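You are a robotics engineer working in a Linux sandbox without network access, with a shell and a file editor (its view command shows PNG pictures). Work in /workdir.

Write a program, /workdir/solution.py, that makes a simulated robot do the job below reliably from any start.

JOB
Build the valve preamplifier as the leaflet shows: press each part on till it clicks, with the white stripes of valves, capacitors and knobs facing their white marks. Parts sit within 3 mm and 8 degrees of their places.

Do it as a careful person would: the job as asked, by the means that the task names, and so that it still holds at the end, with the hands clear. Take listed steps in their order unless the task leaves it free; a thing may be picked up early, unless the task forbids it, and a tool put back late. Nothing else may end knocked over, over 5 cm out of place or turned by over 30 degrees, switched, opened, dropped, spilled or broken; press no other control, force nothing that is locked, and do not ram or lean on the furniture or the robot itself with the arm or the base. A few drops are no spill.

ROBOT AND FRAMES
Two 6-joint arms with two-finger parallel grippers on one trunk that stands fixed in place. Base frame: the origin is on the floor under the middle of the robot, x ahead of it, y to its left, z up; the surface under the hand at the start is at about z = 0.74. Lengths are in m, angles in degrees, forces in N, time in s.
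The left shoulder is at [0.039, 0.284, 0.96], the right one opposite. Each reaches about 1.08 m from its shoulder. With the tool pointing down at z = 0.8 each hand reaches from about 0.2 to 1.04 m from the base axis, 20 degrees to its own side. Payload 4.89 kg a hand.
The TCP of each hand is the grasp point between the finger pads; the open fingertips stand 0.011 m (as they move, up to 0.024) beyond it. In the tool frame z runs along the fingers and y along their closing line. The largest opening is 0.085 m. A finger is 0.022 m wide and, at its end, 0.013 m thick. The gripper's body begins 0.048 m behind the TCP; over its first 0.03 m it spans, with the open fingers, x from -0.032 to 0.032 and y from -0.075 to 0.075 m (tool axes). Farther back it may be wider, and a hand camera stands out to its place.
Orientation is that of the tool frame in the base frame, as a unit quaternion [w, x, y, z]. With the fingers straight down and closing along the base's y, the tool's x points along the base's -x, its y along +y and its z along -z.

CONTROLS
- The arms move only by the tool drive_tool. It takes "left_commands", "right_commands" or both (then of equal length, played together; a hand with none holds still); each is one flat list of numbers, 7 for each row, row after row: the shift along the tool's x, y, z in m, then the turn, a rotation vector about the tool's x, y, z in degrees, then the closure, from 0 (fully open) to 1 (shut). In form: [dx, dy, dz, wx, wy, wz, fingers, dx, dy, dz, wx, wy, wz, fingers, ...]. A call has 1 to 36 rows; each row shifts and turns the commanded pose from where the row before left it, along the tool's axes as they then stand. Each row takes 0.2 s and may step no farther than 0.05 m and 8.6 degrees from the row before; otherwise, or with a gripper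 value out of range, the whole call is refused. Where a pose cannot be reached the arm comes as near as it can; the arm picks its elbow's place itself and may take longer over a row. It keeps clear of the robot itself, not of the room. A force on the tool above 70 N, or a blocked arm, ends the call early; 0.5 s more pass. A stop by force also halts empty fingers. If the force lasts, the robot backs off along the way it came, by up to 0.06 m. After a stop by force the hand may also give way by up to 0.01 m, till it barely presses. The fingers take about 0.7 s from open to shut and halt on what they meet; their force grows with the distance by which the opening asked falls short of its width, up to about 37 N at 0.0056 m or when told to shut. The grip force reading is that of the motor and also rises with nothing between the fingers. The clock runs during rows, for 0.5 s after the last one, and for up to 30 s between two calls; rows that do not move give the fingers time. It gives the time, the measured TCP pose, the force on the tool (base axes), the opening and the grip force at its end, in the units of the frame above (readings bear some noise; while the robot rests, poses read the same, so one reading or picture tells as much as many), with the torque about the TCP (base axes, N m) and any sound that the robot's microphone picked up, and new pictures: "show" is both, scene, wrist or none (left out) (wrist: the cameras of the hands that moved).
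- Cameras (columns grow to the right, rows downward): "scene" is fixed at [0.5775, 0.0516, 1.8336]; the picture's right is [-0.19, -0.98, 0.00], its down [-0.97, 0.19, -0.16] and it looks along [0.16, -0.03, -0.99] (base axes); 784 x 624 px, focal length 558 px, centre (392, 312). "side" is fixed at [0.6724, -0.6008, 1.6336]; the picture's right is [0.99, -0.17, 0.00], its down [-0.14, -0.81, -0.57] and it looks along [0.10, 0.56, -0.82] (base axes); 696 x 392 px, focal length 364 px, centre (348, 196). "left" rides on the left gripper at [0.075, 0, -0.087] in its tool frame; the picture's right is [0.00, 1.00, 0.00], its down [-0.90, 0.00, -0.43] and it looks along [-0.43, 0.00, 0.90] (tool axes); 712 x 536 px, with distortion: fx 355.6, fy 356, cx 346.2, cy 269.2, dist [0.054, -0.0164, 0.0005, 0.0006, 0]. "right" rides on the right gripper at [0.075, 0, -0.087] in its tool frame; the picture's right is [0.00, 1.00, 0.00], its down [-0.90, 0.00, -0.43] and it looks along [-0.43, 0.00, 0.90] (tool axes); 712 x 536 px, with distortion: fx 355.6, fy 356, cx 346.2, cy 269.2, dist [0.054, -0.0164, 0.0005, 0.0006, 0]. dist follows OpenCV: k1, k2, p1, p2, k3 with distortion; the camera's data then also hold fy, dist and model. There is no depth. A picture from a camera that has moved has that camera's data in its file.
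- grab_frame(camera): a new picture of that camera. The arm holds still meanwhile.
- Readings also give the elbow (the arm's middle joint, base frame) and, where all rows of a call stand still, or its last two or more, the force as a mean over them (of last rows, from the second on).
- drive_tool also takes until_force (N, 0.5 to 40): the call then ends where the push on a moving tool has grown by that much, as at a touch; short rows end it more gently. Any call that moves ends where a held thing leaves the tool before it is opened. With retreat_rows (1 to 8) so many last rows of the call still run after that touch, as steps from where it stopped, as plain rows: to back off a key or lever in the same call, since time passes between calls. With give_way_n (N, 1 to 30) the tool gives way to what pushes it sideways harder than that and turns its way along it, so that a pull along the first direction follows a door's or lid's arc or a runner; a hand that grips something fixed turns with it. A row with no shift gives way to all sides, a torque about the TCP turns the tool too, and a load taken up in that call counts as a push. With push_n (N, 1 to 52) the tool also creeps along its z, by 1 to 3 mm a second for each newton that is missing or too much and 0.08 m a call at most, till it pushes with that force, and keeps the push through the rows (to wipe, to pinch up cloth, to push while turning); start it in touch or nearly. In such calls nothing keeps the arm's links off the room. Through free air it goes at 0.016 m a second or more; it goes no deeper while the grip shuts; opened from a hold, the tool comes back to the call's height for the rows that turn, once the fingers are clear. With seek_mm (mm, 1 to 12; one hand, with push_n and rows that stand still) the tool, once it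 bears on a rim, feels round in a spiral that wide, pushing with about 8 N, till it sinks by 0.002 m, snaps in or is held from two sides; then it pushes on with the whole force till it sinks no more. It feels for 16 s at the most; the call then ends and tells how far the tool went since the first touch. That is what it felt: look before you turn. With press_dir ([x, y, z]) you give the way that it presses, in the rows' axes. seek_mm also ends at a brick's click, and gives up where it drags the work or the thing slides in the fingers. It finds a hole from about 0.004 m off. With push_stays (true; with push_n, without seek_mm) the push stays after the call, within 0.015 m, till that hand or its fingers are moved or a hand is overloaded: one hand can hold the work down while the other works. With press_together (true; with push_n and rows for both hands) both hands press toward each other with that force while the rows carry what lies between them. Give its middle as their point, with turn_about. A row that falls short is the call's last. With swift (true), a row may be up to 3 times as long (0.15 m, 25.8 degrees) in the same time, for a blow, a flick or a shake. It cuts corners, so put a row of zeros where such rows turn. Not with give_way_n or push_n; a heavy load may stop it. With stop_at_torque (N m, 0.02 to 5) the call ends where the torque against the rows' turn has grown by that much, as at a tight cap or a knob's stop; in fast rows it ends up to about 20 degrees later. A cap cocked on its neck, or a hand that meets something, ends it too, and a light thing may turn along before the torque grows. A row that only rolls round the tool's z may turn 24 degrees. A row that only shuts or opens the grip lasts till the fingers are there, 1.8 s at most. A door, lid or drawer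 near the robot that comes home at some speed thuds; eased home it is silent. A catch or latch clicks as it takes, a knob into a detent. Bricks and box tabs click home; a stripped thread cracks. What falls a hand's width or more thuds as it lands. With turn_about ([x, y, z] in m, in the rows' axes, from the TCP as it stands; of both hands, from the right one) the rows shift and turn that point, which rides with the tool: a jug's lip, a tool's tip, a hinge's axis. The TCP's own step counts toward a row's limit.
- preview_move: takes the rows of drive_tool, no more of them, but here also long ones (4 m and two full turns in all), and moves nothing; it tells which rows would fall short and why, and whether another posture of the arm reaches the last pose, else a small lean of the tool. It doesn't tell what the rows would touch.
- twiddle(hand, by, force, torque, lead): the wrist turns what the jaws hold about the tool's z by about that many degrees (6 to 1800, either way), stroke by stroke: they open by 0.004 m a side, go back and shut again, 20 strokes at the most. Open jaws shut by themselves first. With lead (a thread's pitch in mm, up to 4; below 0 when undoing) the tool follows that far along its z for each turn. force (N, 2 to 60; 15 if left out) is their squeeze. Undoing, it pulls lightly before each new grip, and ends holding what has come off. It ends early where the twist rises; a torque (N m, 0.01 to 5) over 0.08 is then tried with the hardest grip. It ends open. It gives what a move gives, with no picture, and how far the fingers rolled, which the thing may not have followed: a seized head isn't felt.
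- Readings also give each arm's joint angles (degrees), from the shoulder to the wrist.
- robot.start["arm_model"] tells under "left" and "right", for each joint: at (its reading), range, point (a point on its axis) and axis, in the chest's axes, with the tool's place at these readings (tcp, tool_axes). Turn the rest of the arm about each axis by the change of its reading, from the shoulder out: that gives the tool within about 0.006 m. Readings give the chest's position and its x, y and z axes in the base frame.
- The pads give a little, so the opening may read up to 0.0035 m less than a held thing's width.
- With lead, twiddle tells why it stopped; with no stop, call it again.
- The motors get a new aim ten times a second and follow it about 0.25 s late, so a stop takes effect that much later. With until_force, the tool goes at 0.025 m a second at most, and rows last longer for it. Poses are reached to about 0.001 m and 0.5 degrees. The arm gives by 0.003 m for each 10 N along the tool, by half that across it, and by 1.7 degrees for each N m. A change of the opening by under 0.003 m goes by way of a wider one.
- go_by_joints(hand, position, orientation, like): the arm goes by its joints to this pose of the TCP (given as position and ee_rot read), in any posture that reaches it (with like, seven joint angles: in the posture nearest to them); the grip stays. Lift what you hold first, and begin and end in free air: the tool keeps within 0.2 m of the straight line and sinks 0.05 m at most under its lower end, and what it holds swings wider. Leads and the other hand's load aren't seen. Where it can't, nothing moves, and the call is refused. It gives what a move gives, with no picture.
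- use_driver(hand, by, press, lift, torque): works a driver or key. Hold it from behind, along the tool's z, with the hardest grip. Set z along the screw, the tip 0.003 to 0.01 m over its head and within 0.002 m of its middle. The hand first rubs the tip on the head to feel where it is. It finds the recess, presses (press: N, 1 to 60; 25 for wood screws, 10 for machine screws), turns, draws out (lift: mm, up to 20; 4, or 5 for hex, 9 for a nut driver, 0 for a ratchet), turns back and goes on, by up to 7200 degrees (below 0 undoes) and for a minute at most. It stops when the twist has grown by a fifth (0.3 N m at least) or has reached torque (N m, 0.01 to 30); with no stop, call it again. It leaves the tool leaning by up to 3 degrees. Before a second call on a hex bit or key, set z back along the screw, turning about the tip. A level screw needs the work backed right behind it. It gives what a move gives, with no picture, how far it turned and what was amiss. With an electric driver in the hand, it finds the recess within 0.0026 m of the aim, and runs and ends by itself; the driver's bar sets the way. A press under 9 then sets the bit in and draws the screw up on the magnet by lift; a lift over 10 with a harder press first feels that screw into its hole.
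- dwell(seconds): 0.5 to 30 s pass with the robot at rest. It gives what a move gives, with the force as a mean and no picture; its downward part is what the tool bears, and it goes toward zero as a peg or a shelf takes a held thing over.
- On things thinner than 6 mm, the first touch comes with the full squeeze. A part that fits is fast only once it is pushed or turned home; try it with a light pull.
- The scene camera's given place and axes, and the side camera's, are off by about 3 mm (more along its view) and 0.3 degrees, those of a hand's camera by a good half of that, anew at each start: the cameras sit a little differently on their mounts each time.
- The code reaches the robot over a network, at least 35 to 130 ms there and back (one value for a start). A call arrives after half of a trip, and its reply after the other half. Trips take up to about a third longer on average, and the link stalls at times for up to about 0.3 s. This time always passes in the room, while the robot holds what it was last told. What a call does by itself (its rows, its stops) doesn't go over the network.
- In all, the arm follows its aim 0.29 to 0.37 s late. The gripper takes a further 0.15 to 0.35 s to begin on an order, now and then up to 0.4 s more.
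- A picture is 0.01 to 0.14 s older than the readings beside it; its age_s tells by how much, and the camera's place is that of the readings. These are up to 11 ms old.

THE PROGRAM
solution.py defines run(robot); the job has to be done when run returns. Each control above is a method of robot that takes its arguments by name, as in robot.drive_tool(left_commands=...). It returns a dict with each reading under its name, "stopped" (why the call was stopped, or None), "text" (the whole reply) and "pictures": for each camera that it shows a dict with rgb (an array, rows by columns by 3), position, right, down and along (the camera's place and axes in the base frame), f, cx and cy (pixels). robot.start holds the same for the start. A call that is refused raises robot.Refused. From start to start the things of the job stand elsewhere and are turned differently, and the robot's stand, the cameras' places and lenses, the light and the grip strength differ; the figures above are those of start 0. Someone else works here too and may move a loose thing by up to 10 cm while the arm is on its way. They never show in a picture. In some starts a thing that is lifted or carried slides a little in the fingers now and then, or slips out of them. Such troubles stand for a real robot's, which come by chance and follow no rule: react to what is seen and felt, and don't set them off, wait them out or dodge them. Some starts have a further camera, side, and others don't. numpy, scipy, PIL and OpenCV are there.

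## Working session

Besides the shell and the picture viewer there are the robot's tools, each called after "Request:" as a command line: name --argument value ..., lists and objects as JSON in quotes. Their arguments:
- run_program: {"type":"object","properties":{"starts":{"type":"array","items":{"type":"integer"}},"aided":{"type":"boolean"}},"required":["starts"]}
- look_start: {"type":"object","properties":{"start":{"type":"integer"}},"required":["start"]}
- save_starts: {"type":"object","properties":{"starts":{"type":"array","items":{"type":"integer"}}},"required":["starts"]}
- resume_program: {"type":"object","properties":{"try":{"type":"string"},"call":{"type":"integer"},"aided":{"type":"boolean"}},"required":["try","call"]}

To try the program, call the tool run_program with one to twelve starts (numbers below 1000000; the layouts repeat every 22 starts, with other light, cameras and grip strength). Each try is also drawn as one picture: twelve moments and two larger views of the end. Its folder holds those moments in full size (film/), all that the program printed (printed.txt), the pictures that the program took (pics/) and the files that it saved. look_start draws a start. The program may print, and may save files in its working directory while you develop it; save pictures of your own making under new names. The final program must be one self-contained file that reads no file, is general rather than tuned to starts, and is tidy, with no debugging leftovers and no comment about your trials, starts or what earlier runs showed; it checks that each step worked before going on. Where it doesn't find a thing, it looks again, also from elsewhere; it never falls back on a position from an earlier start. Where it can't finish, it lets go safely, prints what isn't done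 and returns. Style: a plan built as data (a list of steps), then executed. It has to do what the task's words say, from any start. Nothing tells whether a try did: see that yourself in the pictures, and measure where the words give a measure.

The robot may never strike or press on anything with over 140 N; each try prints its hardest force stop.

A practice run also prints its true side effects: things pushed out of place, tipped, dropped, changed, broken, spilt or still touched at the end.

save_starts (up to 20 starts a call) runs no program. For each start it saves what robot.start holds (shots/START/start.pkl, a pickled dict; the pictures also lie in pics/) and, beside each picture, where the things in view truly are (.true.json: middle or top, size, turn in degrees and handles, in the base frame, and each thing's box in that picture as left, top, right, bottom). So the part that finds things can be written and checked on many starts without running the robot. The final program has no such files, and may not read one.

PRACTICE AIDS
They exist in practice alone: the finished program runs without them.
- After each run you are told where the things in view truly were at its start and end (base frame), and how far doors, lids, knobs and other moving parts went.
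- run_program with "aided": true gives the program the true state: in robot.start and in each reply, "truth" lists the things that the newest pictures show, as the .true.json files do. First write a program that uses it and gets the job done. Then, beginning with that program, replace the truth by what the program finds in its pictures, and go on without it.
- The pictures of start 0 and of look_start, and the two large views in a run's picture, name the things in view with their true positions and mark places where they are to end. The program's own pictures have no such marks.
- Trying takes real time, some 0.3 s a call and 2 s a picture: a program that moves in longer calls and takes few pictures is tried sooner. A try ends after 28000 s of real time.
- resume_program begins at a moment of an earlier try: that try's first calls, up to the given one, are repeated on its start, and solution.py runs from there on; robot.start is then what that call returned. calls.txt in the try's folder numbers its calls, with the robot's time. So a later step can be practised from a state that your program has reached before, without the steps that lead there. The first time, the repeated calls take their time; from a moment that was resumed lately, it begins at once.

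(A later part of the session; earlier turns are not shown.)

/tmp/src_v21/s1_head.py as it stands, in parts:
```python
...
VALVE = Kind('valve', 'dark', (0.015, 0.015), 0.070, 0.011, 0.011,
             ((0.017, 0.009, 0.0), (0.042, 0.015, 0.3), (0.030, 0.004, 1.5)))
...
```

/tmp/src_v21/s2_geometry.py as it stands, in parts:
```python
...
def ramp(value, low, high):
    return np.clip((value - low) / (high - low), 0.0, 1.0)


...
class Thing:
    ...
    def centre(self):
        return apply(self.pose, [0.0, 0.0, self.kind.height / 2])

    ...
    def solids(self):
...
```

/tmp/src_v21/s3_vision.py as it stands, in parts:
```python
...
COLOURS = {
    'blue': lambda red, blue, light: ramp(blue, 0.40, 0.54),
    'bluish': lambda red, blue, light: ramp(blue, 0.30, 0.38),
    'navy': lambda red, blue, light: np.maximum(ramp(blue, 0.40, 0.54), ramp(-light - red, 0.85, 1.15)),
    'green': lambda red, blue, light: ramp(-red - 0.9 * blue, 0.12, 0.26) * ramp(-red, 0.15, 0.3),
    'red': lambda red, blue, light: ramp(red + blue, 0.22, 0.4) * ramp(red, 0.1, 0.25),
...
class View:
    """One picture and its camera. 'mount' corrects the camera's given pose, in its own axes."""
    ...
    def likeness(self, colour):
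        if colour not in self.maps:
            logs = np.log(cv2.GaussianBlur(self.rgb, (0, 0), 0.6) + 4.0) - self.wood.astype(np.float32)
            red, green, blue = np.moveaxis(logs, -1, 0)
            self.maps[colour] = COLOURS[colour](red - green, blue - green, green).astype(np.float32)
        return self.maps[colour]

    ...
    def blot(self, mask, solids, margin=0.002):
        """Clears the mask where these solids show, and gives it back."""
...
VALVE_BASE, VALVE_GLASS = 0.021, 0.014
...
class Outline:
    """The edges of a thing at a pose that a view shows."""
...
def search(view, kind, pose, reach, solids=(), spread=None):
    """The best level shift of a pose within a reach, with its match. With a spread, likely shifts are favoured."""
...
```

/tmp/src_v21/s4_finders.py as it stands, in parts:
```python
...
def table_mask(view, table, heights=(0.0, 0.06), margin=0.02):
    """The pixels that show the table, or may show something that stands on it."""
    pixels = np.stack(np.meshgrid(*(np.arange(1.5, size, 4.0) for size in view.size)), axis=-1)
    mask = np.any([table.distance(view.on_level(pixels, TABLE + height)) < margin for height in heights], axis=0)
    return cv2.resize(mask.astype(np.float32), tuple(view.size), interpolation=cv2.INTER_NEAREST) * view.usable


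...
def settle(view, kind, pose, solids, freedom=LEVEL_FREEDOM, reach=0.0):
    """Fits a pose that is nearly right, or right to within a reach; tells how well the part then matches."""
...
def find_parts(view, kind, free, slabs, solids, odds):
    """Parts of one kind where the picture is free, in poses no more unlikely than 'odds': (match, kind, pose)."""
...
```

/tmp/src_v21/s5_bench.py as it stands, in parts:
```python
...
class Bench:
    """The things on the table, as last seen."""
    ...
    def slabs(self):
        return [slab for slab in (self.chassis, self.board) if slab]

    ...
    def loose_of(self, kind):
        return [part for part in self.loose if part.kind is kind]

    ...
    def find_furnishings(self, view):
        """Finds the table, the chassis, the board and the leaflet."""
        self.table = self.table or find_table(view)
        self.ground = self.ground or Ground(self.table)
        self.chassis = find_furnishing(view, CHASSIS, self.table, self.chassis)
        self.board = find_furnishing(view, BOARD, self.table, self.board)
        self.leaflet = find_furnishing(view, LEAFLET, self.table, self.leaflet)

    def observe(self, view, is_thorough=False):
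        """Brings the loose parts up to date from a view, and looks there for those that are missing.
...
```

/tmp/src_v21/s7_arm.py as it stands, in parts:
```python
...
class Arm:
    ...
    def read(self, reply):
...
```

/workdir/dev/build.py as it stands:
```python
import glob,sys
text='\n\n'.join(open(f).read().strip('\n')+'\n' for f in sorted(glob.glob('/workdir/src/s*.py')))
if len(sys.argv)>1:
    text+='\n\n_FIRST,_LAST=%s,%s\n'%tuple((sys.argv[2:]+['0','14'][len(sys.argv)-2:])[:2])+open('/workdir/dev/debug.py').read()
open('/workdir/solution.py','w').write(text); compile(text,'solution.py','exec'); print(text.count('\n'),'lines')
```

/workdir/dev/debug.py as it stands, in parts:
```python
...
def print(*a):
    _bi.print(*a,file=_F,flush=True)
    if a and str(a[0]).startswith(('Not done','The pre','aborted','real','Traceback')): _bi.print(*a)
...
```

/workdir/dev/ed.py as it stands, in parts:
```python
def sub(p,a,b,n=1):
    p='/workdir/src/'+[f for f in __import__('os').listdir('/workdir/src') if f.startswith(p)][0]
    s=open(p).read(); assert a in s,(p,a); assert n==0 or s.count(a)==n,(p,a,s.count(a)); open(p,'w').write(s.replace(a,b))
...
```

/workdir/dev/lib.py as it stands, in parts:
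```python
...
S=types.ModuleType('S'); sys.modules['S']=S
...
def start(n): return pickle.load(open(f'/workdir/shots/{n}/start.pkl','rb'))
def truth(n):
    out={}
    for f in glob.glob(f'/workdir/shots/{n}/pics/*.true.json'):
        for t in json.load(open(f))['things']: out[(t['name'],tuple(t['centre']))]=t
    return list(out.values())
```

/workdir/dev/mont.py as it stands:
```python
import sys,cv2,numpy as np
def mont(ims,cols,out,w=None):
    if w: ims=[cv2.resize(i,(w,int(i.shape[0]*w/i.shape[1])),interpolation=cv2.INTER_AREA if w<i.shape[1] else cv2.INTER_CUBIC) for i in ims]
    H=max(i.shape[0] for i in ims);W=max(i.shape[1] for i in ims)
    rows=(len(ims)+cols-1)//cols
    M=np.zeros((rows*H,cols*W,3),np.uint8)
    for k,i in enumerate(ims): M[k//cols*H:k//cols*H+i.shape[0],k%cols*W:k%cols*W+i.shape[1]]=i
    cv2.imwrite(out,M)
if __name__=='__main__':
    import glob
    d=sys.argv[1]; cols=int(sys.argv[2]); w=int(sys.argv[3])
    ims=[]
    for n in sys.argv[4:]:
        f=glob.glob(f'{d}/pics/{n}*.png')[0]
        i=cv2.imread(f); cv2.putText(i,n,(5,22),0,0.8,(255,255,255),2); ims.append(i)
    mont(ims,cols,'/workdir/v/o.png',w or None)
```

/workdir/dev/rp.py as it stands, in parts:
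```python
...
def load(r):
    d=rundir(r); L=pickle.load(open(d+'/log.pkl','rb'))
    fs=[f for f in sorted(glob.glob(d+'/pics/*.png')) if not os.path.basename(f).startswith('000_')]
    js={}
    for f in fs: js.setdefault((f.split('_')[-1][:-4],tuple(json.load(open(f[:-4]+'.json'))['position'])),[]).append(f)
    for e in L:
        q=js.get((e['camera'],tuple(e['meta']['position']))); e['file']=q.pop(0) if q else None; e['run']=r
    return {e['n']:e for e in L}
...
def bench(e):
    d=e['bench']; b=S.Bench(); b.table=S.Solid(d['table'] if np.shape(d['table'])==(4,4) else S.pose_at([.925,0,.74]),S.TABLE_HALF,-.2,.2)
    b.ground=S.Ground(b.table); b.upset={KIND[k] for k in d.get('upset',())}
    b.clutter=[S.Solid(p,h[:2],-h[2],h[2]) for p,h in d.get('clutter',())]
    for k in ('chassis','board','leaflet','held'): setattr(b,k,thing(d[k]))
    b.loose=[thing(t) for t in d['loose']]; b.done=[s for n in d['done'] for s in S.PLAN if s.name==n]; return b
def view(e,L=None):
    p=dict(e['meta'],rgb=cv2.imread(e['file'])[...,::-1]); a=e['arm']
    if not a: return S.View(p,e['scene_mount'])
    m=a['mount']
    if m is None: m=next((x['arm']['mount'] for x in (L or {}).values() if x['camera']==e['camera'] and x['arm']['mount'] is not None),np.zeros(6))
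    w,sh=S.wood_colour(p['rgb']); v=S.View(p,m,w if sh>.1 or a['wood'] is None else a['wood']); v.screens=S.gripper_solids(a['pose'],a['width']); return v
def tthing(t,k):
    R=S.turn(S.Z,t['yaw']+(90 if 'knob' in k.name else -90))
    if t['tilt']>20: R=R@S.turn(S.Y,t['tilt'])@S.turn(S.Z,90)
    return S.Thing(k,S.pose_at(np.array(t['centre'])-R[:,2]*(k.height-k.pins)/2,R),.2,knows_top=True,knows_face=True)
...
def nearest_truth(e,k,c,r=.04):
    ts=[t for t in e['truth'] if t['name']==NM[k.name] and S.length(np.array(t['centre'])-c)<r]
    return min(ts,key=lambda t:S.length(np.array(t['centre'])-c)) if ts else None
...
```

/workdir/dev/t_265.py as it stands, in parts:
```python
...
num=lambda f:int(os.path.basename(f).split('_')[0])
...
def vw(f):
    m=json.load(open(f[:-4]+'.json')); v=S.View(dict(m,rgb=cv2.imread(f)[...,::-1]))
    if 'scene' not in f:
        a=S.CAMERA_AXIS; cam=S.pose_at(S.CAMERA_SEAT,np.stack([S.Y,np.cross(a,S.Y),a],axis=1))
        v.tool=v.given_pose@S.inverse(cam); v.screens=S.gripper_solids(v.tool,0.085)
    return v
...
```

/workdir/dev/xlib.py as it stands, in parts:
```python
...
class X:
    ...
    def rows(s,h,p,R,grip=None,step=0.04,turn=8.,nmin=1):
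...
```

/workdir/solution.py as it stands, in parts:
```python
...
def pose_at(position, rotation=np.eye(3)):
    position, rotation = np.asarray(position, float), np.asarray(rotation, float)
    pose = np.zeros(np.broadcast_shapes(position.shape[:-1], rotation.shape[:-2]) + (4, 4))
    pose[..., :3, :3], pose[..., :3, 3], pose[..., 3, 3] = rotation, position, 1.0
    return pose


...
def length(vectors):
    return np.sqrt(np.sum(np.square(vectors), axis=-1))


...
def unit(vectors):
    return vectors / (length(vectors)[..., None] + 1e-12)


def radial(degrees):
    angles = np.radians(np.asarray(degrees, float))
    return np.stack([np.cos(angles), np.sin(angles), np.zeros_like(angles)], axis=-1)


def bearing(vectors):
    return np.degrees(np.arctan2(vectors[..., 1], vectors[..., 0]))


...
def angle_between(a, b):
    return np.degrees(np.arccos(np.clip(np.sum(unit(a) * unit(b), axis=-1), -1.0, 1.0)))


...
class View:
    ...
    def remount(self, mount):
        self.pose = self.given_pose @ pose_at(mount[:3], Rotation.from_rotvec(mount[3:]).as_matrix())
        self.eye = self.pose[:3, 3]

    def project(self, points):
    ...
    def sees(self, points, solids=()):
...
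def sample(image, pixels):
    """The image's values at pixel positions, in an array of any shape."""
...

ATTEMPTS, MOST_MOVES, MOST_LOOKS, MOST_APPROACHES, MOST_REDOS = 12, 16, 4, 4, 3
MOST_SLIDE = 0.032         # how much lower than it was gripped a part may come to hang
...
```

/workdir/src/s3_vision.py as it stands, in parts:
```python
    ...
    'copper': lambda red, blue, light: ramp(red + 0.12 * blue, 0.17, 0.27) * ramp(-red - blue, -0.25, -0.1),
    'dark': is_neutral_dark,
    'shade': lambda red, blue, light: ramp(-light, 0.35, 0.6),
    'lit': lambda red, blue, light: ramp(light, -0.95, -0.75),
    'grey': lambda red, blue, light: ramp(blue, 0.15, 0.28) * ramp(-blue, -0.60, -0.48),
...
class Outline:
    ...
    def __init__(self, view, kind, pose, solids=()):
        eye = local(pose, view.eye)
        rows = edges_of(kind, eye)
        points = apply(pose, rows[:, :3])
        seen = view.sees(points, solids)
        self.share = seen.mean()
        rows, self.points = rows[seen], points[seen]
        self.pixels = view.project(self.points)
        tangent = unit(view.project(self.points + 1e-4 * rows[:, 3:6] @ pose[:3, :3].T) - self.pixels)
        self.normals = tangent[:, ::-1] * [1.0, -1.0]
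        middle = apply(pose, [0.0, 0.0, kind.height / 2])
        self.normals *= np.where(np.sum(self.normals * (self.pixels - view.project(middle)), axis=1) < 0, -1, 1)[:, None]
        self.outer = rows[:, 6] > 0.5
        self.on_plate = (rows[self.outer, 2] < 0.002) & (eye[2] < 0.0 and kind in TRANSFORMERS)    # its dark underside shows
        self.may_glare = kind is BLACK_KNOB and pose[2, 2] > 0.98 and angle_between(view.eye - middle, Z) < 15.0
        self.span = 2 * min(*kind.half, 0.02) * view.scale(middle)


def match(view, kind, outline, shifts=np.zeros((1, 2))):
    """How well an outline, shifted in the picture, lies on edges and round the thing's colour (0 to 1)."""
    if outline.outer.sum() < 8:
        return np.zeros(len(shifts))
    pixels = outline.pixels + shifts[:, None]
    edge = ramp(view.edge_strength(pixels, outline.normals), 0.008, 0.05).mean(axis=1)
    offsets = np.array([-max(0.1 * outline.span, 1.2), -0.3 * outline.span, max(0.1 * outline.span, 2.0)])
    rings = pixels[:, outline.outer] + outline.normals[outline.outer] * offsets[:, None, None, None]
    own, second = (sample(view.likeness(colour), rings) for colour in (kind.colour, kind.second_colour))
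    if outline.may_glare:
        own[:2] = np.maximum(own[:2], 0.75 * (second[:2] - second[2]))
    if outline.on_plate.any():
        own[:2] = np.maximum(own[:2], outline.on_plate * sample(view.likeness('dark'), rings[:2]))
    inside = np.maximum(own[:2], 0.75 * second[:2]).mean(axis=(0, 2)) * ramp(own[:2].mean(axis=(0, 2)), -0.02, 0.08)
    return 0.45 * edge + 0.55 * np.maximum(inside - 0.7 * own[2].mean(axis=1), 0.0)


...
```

View /tmp/m265.png

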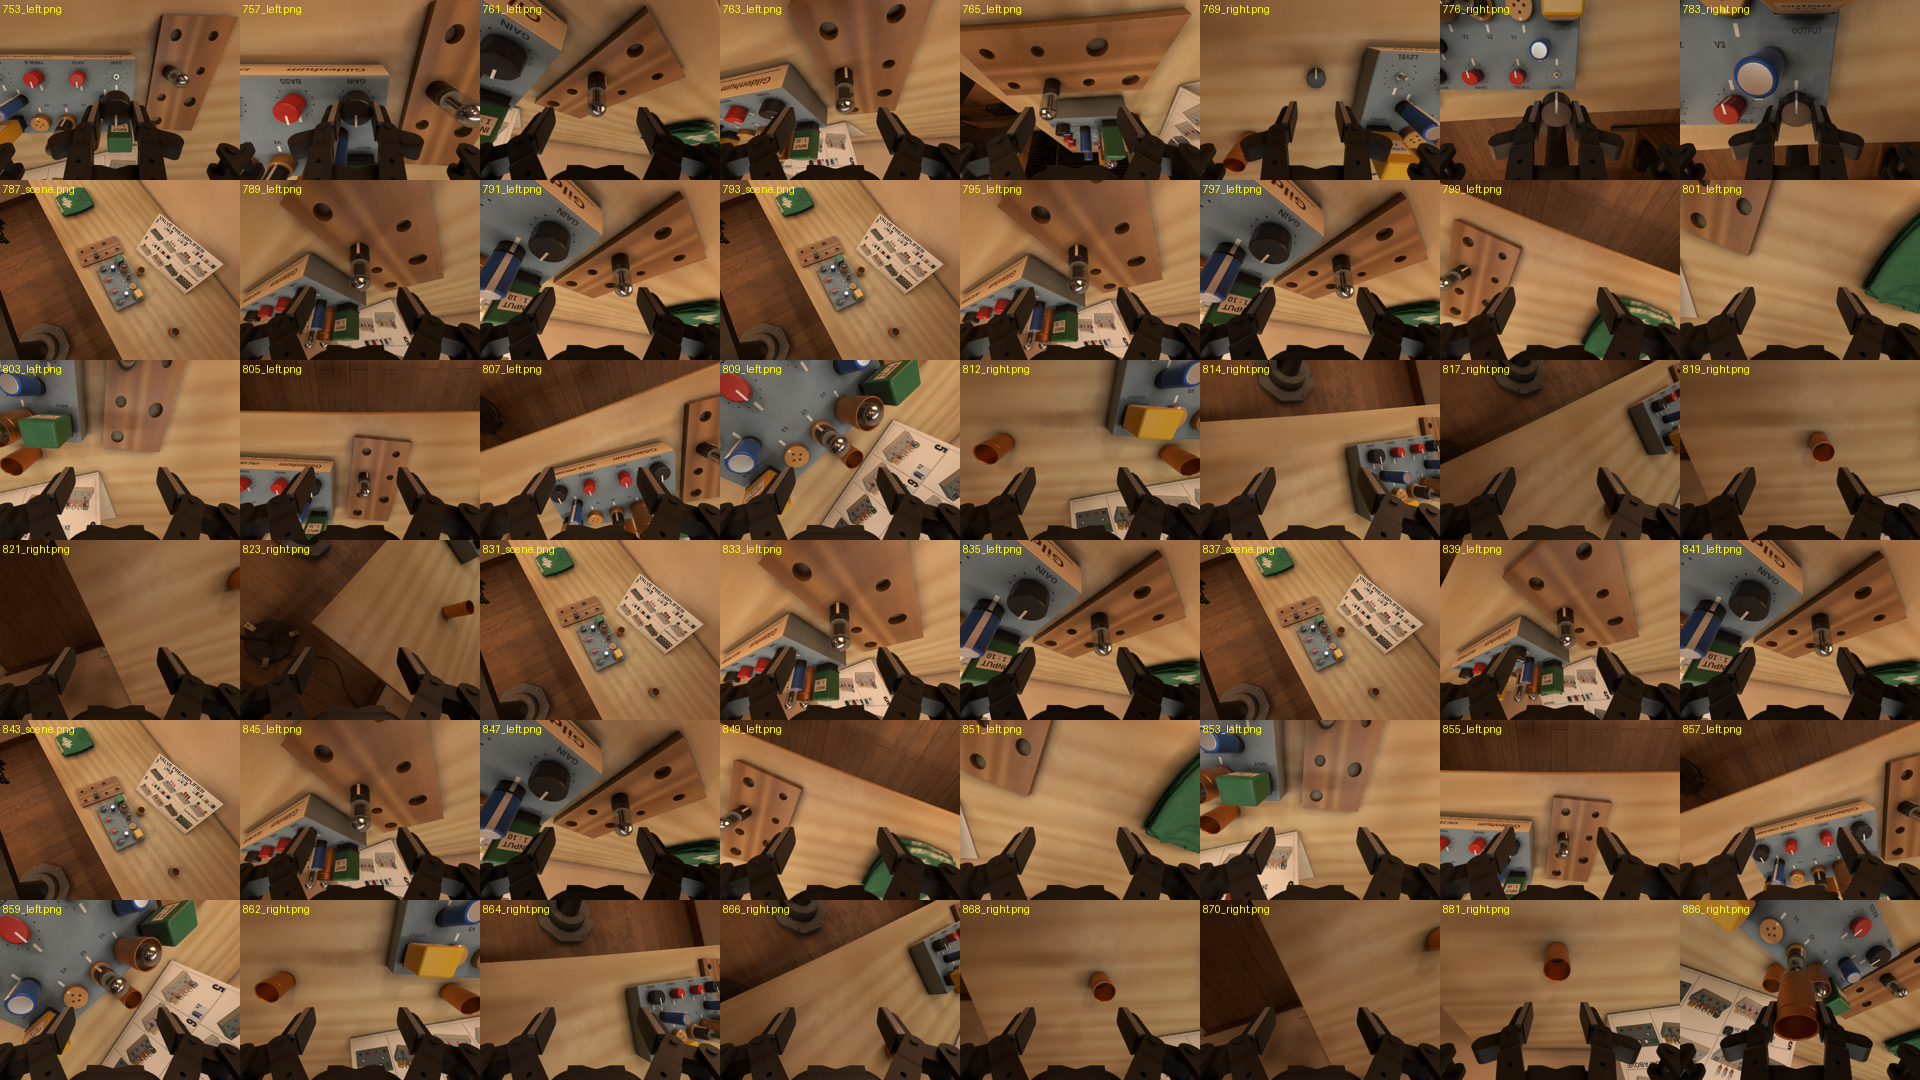

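```bash
cd /workdir && cat dev/ed.py dev/lib.py | head -50; sed -n 36,56p solution.py; grep -n "VALVE_BASE\b" solution.py | head -3; grep -n "def knows_stance" -A4 solution.py; cat > dev/t_base.py <<'E'
from t_265 import *
import pickle,sys
mounts=pickle.load(open('/tmp/m265.pkl','rb'))
def vals(v,pts):
    l=np.log(S.sample(v.rgb,v.project(pts))+4)-v.wood; return np.median(np.c_[l[:,0]-l[:,1],l[:,2]-l[:,1],l[:,1]],axis=0)
true=S.pose_at([.763,.285,.756])
def probe(v,p):
    c=p[:3,3]; w=S.unit((v.eye-c)*[1,1,0]); a=S.bearing(w)+np.linspace(-70,70,9)
    base=c+.015*S.radial(a)+[0,0,.008]; out=c+.022*S.radial(a)
    return vals(v,base),vals(v,out)
for n in (45,47,50,125,137):
    f=[f for f in fs if num(f)==n][0]; v=vw(f); v.remount(mounts['left']); print(n,*probe(v,true))
for d in sorted(glob.glob('/workdir/runs/03[01]_*'))[:24]:
    r=(int(d.split('/')[-1][:3]),int(d.split('start')[-1])); L=load(r); rows=[]
    for e in list(L.values())[:40]:
        if not e['arm'] or not e['file'] or e['arm']['mount'] is None: continue
        for t in e['bench']['loose']:
            if t['kind']=='valve' and t['pose'][2,2]>.98 and t['seen_from']<.3:
                eye=np.array(e['meta']['position']); c=t['pose'][:3,3]
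                if S.length(eye-c)<.25 and S.angle_between(eye-c,S.Z)>40 and len(rows)<2:
                    v=view(e,L)
                    if v.sees(c[None])[0]: rows.append(np.r_[probe(v,t['pose'])[0],v.wood[0]-v.wood[1],c[2]])
    if rows: print(r,np.median(rows,axis=0))
E
time dev/dv t_base.py
```

```text
def sub(p,a,b,n=1):
    p='/workdir/src/'+[f for f in __import__('os').listdir('/workdir/src') if f.startswith(p)][0]
    s=open(p).read(); assert a in s,(p,a); assert n==0 or s.count(a)==n,(p,a,s.count(a)); open(p,'w').write(s.replace(a,b))
def block(p,start,end,new):
    p='/workdir/src/'+[f for f in __import__('os').listdir('/workdir/src') if f.startswith(p)][0]
    s=open(p).read(); i=s.index(start); j=s.index(end,i+1) if end else len(s); open(p,'w').write(s[:i]+new+s[j:])
"""dev helper: loads src/*.py into one namespace"""
import glob,pickle,json,sys,types
import numpy as np
sys.path.insert(0,'/workdir/dev')
S=types.ModuleType('S'); sys.modules['S']=S
for f in sorted(glob.glob('/workdir/src/s*.py')):
    exec(compile(open(f).read(),f,'exec'),S.__dict__)
def start(n): return pickle.load(open(f'/workdir/shots/{n}/start.pkl','rb'))
def truth(n):
    out={}
    for f in glob.glob(f'/workdir/shots/{n}/pics/*.true.json'):
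        for t in json.load(open(f))['things']: out[(t['name'],tuple(t['centre']))]=t
    return list(out.values())
    is_marked: bool = True
    second_colour: str = 'grey'
    play: float = 7.0      # by how much it may be turned and still find its holes
    push: float = 18.0     # the force with which it is first pressed on


VALVE = Kind('valve', 'dark', (0.015, 0.015), 0.070, 0.011, 0.011,
             ((0.017, 0.009, 0.0), (0.042, 0.015, 0.3), (0.030, 0.004, 1.5)))
SHIELD = Kind('shield', 'copper', (0.0218, 0.0218), 0.068, 0.0, 0.0135,
              ((0.054, 0.014, 0.0), (0.061, 0.008, 0.5), (0.034, 0.010, 1.5)),
              is_marked=False, second_colour='shade', push=11.0)
INPUT = Kind('green transformer', 'green', (0.0187, 0.0227), 0.058, 0.011, 0.011,
             ((0.037, 0.015, 0.0), (0.048, 0.010, 0.5), (0.029, 0.008, 1.0)), is_round=False, is_marked=False)
OUTPUT = replace(INPUT, name='yellow transformer', colour='yellow')
CAPACITOR = Kind('capacitor', 'blue', (0.0132, 0.0132), 0.042, 0.011, 0.011,
                 ((0.026, 0.015, 0.0), (0.030, 0.008, 0.7), (0.024, 0.003, 1.5), (0.021, 0.0, 2.0)), play=12.0)
BLACK_KNOB = Kind('black knob', 'dark', (0.017, 0.017), 0.020, 0.0, 0.012,
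                  ((0.014, 0.009, 0.0), (0.0165, 0.008, 0.3), (0.013, 0.002, 1.5)))
RED_KNOB = replace(BLACK_KNOB, name='red knob', colour='red', half=(0.013, 0.013))
KNOBS, TRANSFORMERS = (RED_KNOB, BLACK_KNOB), (INPUT, OUTPUT)
LIGHTLY_LATCHED = (SHIELD, CAPACITOR, *KNOBS)
599:VALVE_BASE, VALVE_GLASS = 0.021, 0.014
600:VALVE_RINGS = ((0.015, VALVE_BASE), (0.012, 0.029), (0.012, 0.055))     # the base's top and the two mica discs
649:                      flank_edges(eye, VALVE.half[0], 0.0, VALVE_BASE),
268:    def knows_stance(self):
269-        return self.certainty > 0.15
270-
271-    @property
272-    def is_known(self):
45 [ 0.297 -0.041 -2.297] [ 0.137 -0.071 -0.804]
47 [ 0.349 -0.263 -1.938] [ 0.112 -0.04  -0.627]
50 [ 0.282 -0.242 -1.77 ] [ 0.13  -0.076 -0.487]
125 [ 0.252 -0.302 -1.703] [ 0.124 -0.114 -0.509]
137 [ 0.299 -0.258 -1.9  ] [ 0.115 -0.025 -0.554]
(30, 223) [ 0.112 -0.194 -1.341  0.331  0.753]
(30, 224) [ 0.039 -0.124 -1.377  0.256  0.751]
(30, 225) [ 0.192 -0.251 -1.589  0.316  0.753]
(30, 226) [ 0.076 -0.091 -1.283  0.284  0.751]
(30, 227) [ 0.036 -0.055 -1.317  0.2    0.751]
(30, 228) [ 0.1   -0.101 -1.283  0.29   0.751]
(30, 229) [ 0.079 -0.107 -1.391  0.305  0.751]
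(30, 230) [ 0.097 -0.111 -1.319  0.3    0.751]
(30, 231) [ 0.099 -0.13  -1.366  0.316  0.751]
(30, 232) [ 0.087 -0.146 -1.263  0.295  0.751]
(30, 233) [ 0.105 -0.13  -1.377  0.274  0.751]
(30, 234) [ 0.12  -0.156 -1.454  0.325  0.751]
(31, 155) [ 0.094 -0.131 -1.381  0.299  0.751]
(31, 223) [ 0.168 -0.184 -1.672  0.347  0.756]
(31, 235) [ 0.058 -0.118 -1.177  0.347  0.751]
(31, 236) [ 0.115 -0.196 -1.419  0.293  0.751]
(31, 237) [ 0.049 -0.09  -1.207  0.3    0.751]
(31, 238) [ 0.099 -0.181 -1.526  0.318  0.751]
(31, 239) [ 0.097 -0.104 -1.189  0.313  0.751]
(31, 240) [ 0.123 -0.123 -1.421  0.34   0.751]
(31, 241) [ 0.167 -0.182 -1.39   0.341  0.751]
(31, 242) [ 0.116 -0.151 -1.51   0.346  0.751]
(31, 243) [ 0.114 -0.128 -1.384  0.32   0.751]
(31, 244) [ 0.077 -0.135 -1.208  0.285  0.751]
real	0m4.177s
user	0m3.192s
sys	0m0.174s
```

```bash
cd /workdir && dev/dv <<'E'
from ed import *
sub('s4' if "'dark': is_neutral_dark," in open([f for f in __import__('glob').glob('/workdir/src/s4*')][0]).read() else 's3',"    'dark': is_neutral_dark,\n","    'dark': is_neutral_dark,\n    'black': lambda red, blue, light: ramp(-light, 1.15, 1.45),\n")
import glob
p=[f.split('/')[-1][:2] for f in glob.glob('/workdir/src/s*.py') if 'self.may_glare = ' in open(f).read()][0]
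sub(p,"        self.may_glare = ","        self.on_base = (rows[self.outer, 2] < VALVE_BASE) & (kind is VALVE)    # it mirrors the hue of what it stands on\n        self.may_glare = ")
sub(p,"    if outline.on_plate.any():\n","    if outline.on_base.any():\n        own = np.maximum(own, outline.on_base * sample(view.likeness('black'), rings))\n    if outline.on_plate.any():\n")
E
diff -r /tmp/src_v21 src
cat > dev/t_base2.py <<'E'
from rp import *
import sys
np.set_printoptions(precision=3,suppress=True,linewidth=200)
NEWF=S.COLOURS['black']
def mode(v,new):
    S.COLOURS['black']=NEWF if new else (lambda r,b,l: 0*l); v.maps.pop('black',None)
half=int(sys.argv[1]); t0=time.time(); T=[];F=[]
ds=sorted(glob.glob('/workdir/runs/03[01]_*')+glob.glob('/workdir/runs/026_*'))[half::2]
for d in ds:
    r=(int(d.split('/')[-1][:3]),int(d.split('start')[-1])); L=load(r); es=[e for e in L.values() if e['file'] and e['bench']['chassis']]
    es=[e for e in es if sum(n.startswith('valve') for n in e['bench']['done'])<3]
    nf=0
    for e in es:
        if not e['arm']: continue
        b=bench(e); v=None
        for p in b.loose_of(S.VALVE):
            eye=np.array(e['meta']['position'])
            if S.length(eye-p.centre)>S.CLOSE: continue
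            t=nearest_truth(e,S.VALVE,p.centre)
            if not t: continue
            v=v or view(e,L); sol=b.solids(p,b.board); tp=tthing(t,S.VALVE).pose
            if S.Outline(v,S.VALVE,tp,sol).share<.8: continue
            row=[]
            for new in (0,1):
                mode(v,new); row.append(S.settle(v,S.VALVE,S.search(v,S.VALVE,tp,.003,sol)[1],sol)[0])
            T.append((*r,e['n'],t['centre'][2],*row))
        # false finds in views of the board
        if b.board and nf<2 and e['n']>6 and S.length(np.array(e['meta']['position'])-b.board.centre)<.3:
            v=v or view(e,L)
            if S.Outline(v,S.BOARD,b.board.pose,b.solids(b.board)).share>.5:
                nf+=1; row=[]
                free=v.blot(S.table_mask(v,b.table),b.solids(*b.slabs())+v.screens)
                for new in (0,1):
                    mode(v,new); f=S.find_parts(v,S.VALVE,free*S.table_mask(v,b.table,(0.,),-.006),b.slabs(),b.solids(b.board),1.0)
                    f=[x for x in f if not nearest_truth(e,S.VALVE,S.Thing(S.VALVE,x[2]).centre,.03)]
                    row.append(max([x[0] for x in f],default=0))
                F.append((*r,e['n'],*row))
    if time.time()-t0>150: print('cut at',r); break
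pickle.dump((T,F),open('/tmp/base%d.pkl'%half,'wb'))
E
(dev/dv t_base2.py 0 & dev/dv t_base2.py 1; wait); python3 - <<'E'
import pickle,numpy as np
np.set_printoptions(precision=3,suppress=True,linewidth=200)
T=np.array(sum((pickle.load(open('/tmp/base%d.pkl'%h,'rb'))[0] for h in (0,1)),[])); F=np.array(sum((pickle.load(open('/tmp/base%d.pkl'%h,'rb'))[1] for h in (0,1)),[]))
for name,m in (('table',T[:,3]<.783),('board',T[:,3]>=.783)):
    print(name,m.sum(),'old',np.percentile(T[m,4],[0,2,10,50]),'new',np.percentile(T[m,5],[0,2,10,50]),'worst change',(T[m,5]-T[m,4]).min())
print(T[np.argsort(T[:,4])[:12]])
print('false',len(F),'old',np.percentile(F[:,3],[50,90,100]),'new',np.percentile(F[:,4],[50,90,100]),'max rise',(F[:,4]-F[:,3]).max()); print(F[np.argsort(-F[:,4])[:8]])
E
```

```text
diff -r /tmp/src_v21/s3_vision.py src/s3_vision.py
19a20
>     'black': lambda red, blue, light: ramp(-light, 1.15, 1.45),
229a231
>         self.on_base = (rows[self.outer, 2] < VALVE_BASE) & (kind is VALVE)    # it mirrors the hue of what it stands on
244a247,248
>     if outline.on_base.any():
>         own = np.maximum(own, outline.on_base * sample(view.likeness('black'), rings))
cut at (30, 230)
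cut at (30, 231)
table 359 old [0.557 0.63  0.72  0.792] new [0.558 0.674 0.732 0.796] worst change -0.02782323956489563
board 21 old [0.425 0.446 0.488 0.564] new [0.522 0.53  0.576 0.692] worst change 0.0
[[ 26.    221.     30.      0.785   0.425   0.542]
 [ 30.    225.     30.      0.785   0.478   0.657]
 [ 30.    231.     33.      0.785   0.488   0.678]
 [ 26.    221.     32.      0.785   0.492   0.654]
 [ 26.    221.     34.      0.785   0.507   0.699]
 [ 30.    231.     31.      0.785   0.52    0.698]
 [ 26.    221.    119.      0.785   0.522   0.522]
 [ 26.    221.     28.      0.785   0.532   0.703]
 [ 30.    229.     28.      0.78    0.557   0.558]
 [ 26.    221.     26.      0.785   0.563   0.627]
 [ 30.    225.     63.      0.785   0.563   0.689]
 [ 26.    203.     65.      0.785   0.564   0.669]]
false 30 old [0.376 0.492 0.63 ] new [0.388 0.546 0.63 ] max rise 0.34380692458799667
[[ 26.    203.     30.      0.63    0.63 ]
 [ 30.    228.     20.      0.558   0.561]
 [ 30.    223.     22.      0.555   0.555]
 [ 26.    213.     22.      0.419   0.544]
 [ 26.    219.     84.      0.459   0.505]
 [ 30.    231.     31.      0.485   0.485]
 [ 26.    222.     28.      0.478   0.478]
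 [ 26.    222.     26.      0.465   0.465]]
```

```bash
cd /workdir && cat > dev/t_base3.py <<'E'
from rp import *
NEWF=S.COLOURS['black']; t0=time.time()
ns=sorted(int(os.path.basename(d)) for d in glob.glob('/workdir/shots/*') if os.path.basename(d).isdigit() and int(os.path.basename(d))>=1000)
for n in ns:
    st=start(n); tr=truth(n); row=[]
    vs=[t for t in tr if t['name']=='valve']
    if not any(t['centre'][2]>.783 for t in vs) and n%4: continue
    for new in (0,1):
        S.COLOURS['black']=NEWF if new else (lambda r,b,l: 0*l)
        b=S.Bench(); v=S.View(st['pictures']['scene']); b.find_furnishings(v)
        if not b.chassis: row.append(None); continue
        b.observe(v,True)
        ok=lambda k,name:(sum(any(S.length(p.centre[:2]-t['centre'][:2])<.03 for t in tr if t['name']==name) for p in b.loose_of(k)),len(b.loose_of(k)))
        row.append((ok(S.VALVE,'valve'),ok(S.BLACK_KNOB,'large knob')))
    print(n,any(t['centre'][2]>.783 for t in vs),row,'' if row[0]==row[1] else '<<<',flush=True)
    if time.time()-t0>120: break
E
(dev/dv t_265.py > /tmp/r265.txt & dev/dv t_base3.py > /tmp/b3.txt; wait); grep -v "0.654\|0.655\|0.47 \|0.462" /tmp/r265.txt | paste - - | cut -c1-150 | tail -32; cat /tmp/b3.txt; for d in runs/02[356]_* runs/03*; do echo $(grep -c Setback $d/printed.txt) $d; done | sort -rn | head -6
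```

```text
      c [0.763 0.283 0.791] z [0. 0. 1.] top 0 face 0 cert 0.00 seen 0.31	left board [0.8   0.311 0.74 ]
      c [0.763 0.283 0.791] z [0. 0. 1.] top 1 face 0 cert 0.00 seen 0.28	25 board [0.8   0.311 0.74 ]
      c [0.762 0.463 0.786] z [0. 0. 1.] top 1 face 0 cert 0.00 seen 0.17	      c [0.763 0.283 0.791] z [0. 0. 1.] top 1 face 0 cert 0.00 seen 0.28
27 board [0.8   0.311 0.74 ]	      c [0.762 0.463 0.786] z [0. 0. 1.] top 1 face 0 cert 0.00 seen 0.17
      c [0.763 0.283 0.791] z [0. 0. 1.] top 1 face 0 cert 0.00 seen 0.28	30 board [0.794 0.319 0.74 ]
      c [0.762 0.467 0.786] z [0. 0. 1.] top 1 face 0 cert 0.21 seen 0.17	      c [0.763 0.283 0.791] z [0. 0. 1.] top 1 face 0 cert 0.00 seen 0.28
33 board [0.798 0.319 0.74 ]	      c [0.763 0.283 0.791] z [0. 0. 1.] top 1 face 0 cert 0.00 seen 0.28
38 board [0.798 0.319 0.74 ]	      c [0.759 0.469 0.786] z [0. 0. 1.] top 1 face 0 cert 0.21 seen 0.17
      c [0.763 0.283 0.791] z [0. 0. 1.] top 1 face 0 cert 0.00 seen 0.28	42 board [0.798 0.319 0.74 ]
      c [0.759 0.469 0.786] z [0. 0. 1.] top 1 face 1 cert 0.21 seen 0.17	      c [0.763 0.283 0.791] z [0. 0. 1.] top 1 face 0 cert 0.00 seen 0.28
45 board [0.798 0.32  0.74 ]	      c [0.759 0.469 0.786] z [0. 0. 1.] top 1 face 1 cert 0.21 seen 0.17
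      c [0.763 0.283 0.791] z [0. 0. 1.] top 1 face 0 cert 0.29 seen 0.18	47 board [0.798 0.32  0.74 ]
      c [0.762 0.285 0.791] z [0. 0. 1.] top 1 face 1 cert 0.46 seen 0.17	50 board [0.798 0.32  0.74 ]
      c [0.762 0.285 0.791] z [0. 0. 1.] top 1 face 1 cert 0.60 seen 0.17	53 board [0.798 0.32  0.74 ]
      c [0.762 0.285 0.791] z [0. 0. 1.] top 1 face 1 cert 0.82 seen 0.17	55 board [0.798 0.32  0.74 ]
      c [0.762 0.285 0.791] z [0. 0. 1.] top 1 face 1 cert 0.82 seen 0.17	58 board [0.798 0.32  0.74 ]
      c [0.762 0.285 0.791] z [0. 0. 1.] top 1 face 1 cert 0.82 seen 0.17	60 board [0.798 0.32  0.74 ]
      c [0.762 0.285 0.791] z [0. 0. 1.] top 1 face 1 cert 0.82 seen 0.17	63 board [0.798 0.32  0.74 ]
      c [0.762 0.285 0.791] z [0. 0. 1.] top 1 face 1 cert 0.82 seen 0.17	65 board [0.798 0.32  0.74 ]
      c [0.762 0.285 0.791] z [0. 0. 1.] top 1 face 1 cert 0.82 seen 0.17	67 board [0.798 0.32  0.74 ]
      c [0.762 0.285 0.791] z [0. 0. 1.] top 1 face 1 cert 0.82 seen 0.17	70 board [0.798 0.32  0.74 ]
      c [0.762 0.285 0.791] z [0. 0. 1.] top 1 face 1 cert 0.82 seen 0.17	123 board [0.798 0.32  0.74 ]
      c [0.762 0.285 0.791] z [0. 0. 1.] top 1 face 1 cert 0.82 seen 0.17	125 board [0.798 0.32  0.74 ]
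      c [0.763 0.285 0.791] z [0. 0. 1.] top 1 face 1 cert 0.92 seen 0.17	127 board [0.798 0.32  0.74 ]
      c [0.762 0.285 0.791] z [0. 0. 1.] top 1 face 1 cert 1.22 seen 0.17	130 board [0.798 0.32  0.74 ]
      c [0.762 0.285 0.791] z [0. 0. 1.] top 1 face 1 cert 1.22 seen 0.17	132 board [0.798 0.32  0.74 ]
      c [0.762 0.285 0.791] z [0. 0. 1.] top 1 face 1 cert 1.35 seen 0.17	134 board [0.798 0.32  0.74 ]
      c [0.762 0.285 0.791] z [0. 0. 1.] top 1 face 1 cert 1.59 seen 0.17	137 board [0.798 0.32  0.74 ]
      c [0.762 0.285 0.791] z [0. 0. 1.] top 1 face 1 cert 1.74 seen 0.17	139 board [0.798 0.32  0.74 ]
      c [0.762 0.285 0.791] z [0. 0. 1.] top 1 face 1 cert 1.86 seen 0.17	141 board [0.798 0.32  0.74 ]
      c [0.763 0.285 0.791] z [0. 0. 1.] top 1 face 1 cert 1.99 seen 0.17	145 board [0.798 0.32  0.74 ]
      c [0.763 0.285 0.791] z [0. 0. 1.] top 1 face 1 cert 1.99 seen 0.17	
1000 False [((3, 3), (2, 2)), ((3, 3), (2, 2))] 
1001 True [((3, 3), (2, 2)), ((3, 3), (2, 2))] 
1004 False [((3, 3), (2, 2)), ((3, 3), (2, 2))] 
1008 False [((3, 3), (2, 2)), ((3, 3), (2, 2))] 
1012 False [((3, 3), (2, 2)), ((3, 3), (2, 2))] 
1013 True [((2, 3), (2, 2)), ((3, 3), (2, 2))] <<<
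1015 True [((3, 3), (2, 2)), ((3, 3), (2, 2))] 
37 runs/033_start265
24 runs/032_start254
4 runs/023_start182
3 runs/033_start258
3 runs/032_start251
3 runs/023_start183
```

```bash
cd /workdir && dev/dv <<'E'
from ed import *
sub('s8',"MOST_REDOS = 12, 16, 4, 4, 3","MOST_REDOS = 8, 16, 4, 4, 3")
sub('s3',"    # it mirrors the hue of what it stands on","    # the glossy base takes on the ground's hue")
E
python3 dev/build.py && python3 -m py_compile solution.py && diff /tmp/final_v21.py solution.py; cp solution.py /tmp/final_v22.py; grep -n "open(\|pickle\|truth\|debug" solution.py; cat runs/023_start182/printed.txt
```

```text
2429 lines
475a476
>     'black': lambda red, blue, light: ramp(-light, 1.15, 1.45),
685a687
>         self.on_base = (rows[self.outer, 2] < VALVE_BASE) & (kind is VALVE)    # the glossy base takes on the ground's hue
700a703,704
>     if outline.on_base.any():
>         own = np.maximum(own, outline.on_base * sample(view.likeness('black'), rings))
2036c2040
< ATTEMPTS, MOST_MOVES, MOST_LOOKS, MOST_APPROACHES, MOST_REDOS = 12, 16, 4, 4, 3
---
> ATTEMPTS, MOST_MOVES, MOST_LOOKS, MOST_APPROACHES, MOST_REDOS = 8, 16, 4, 4, 3
Setback: the yellow transformer has left the fingers
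Setback: the yellow transformer has left the fingers
Setback: no yellow transformer is to be found
Setback: no yellow transformer is to be found
Not done: transformer OUTPUT
```

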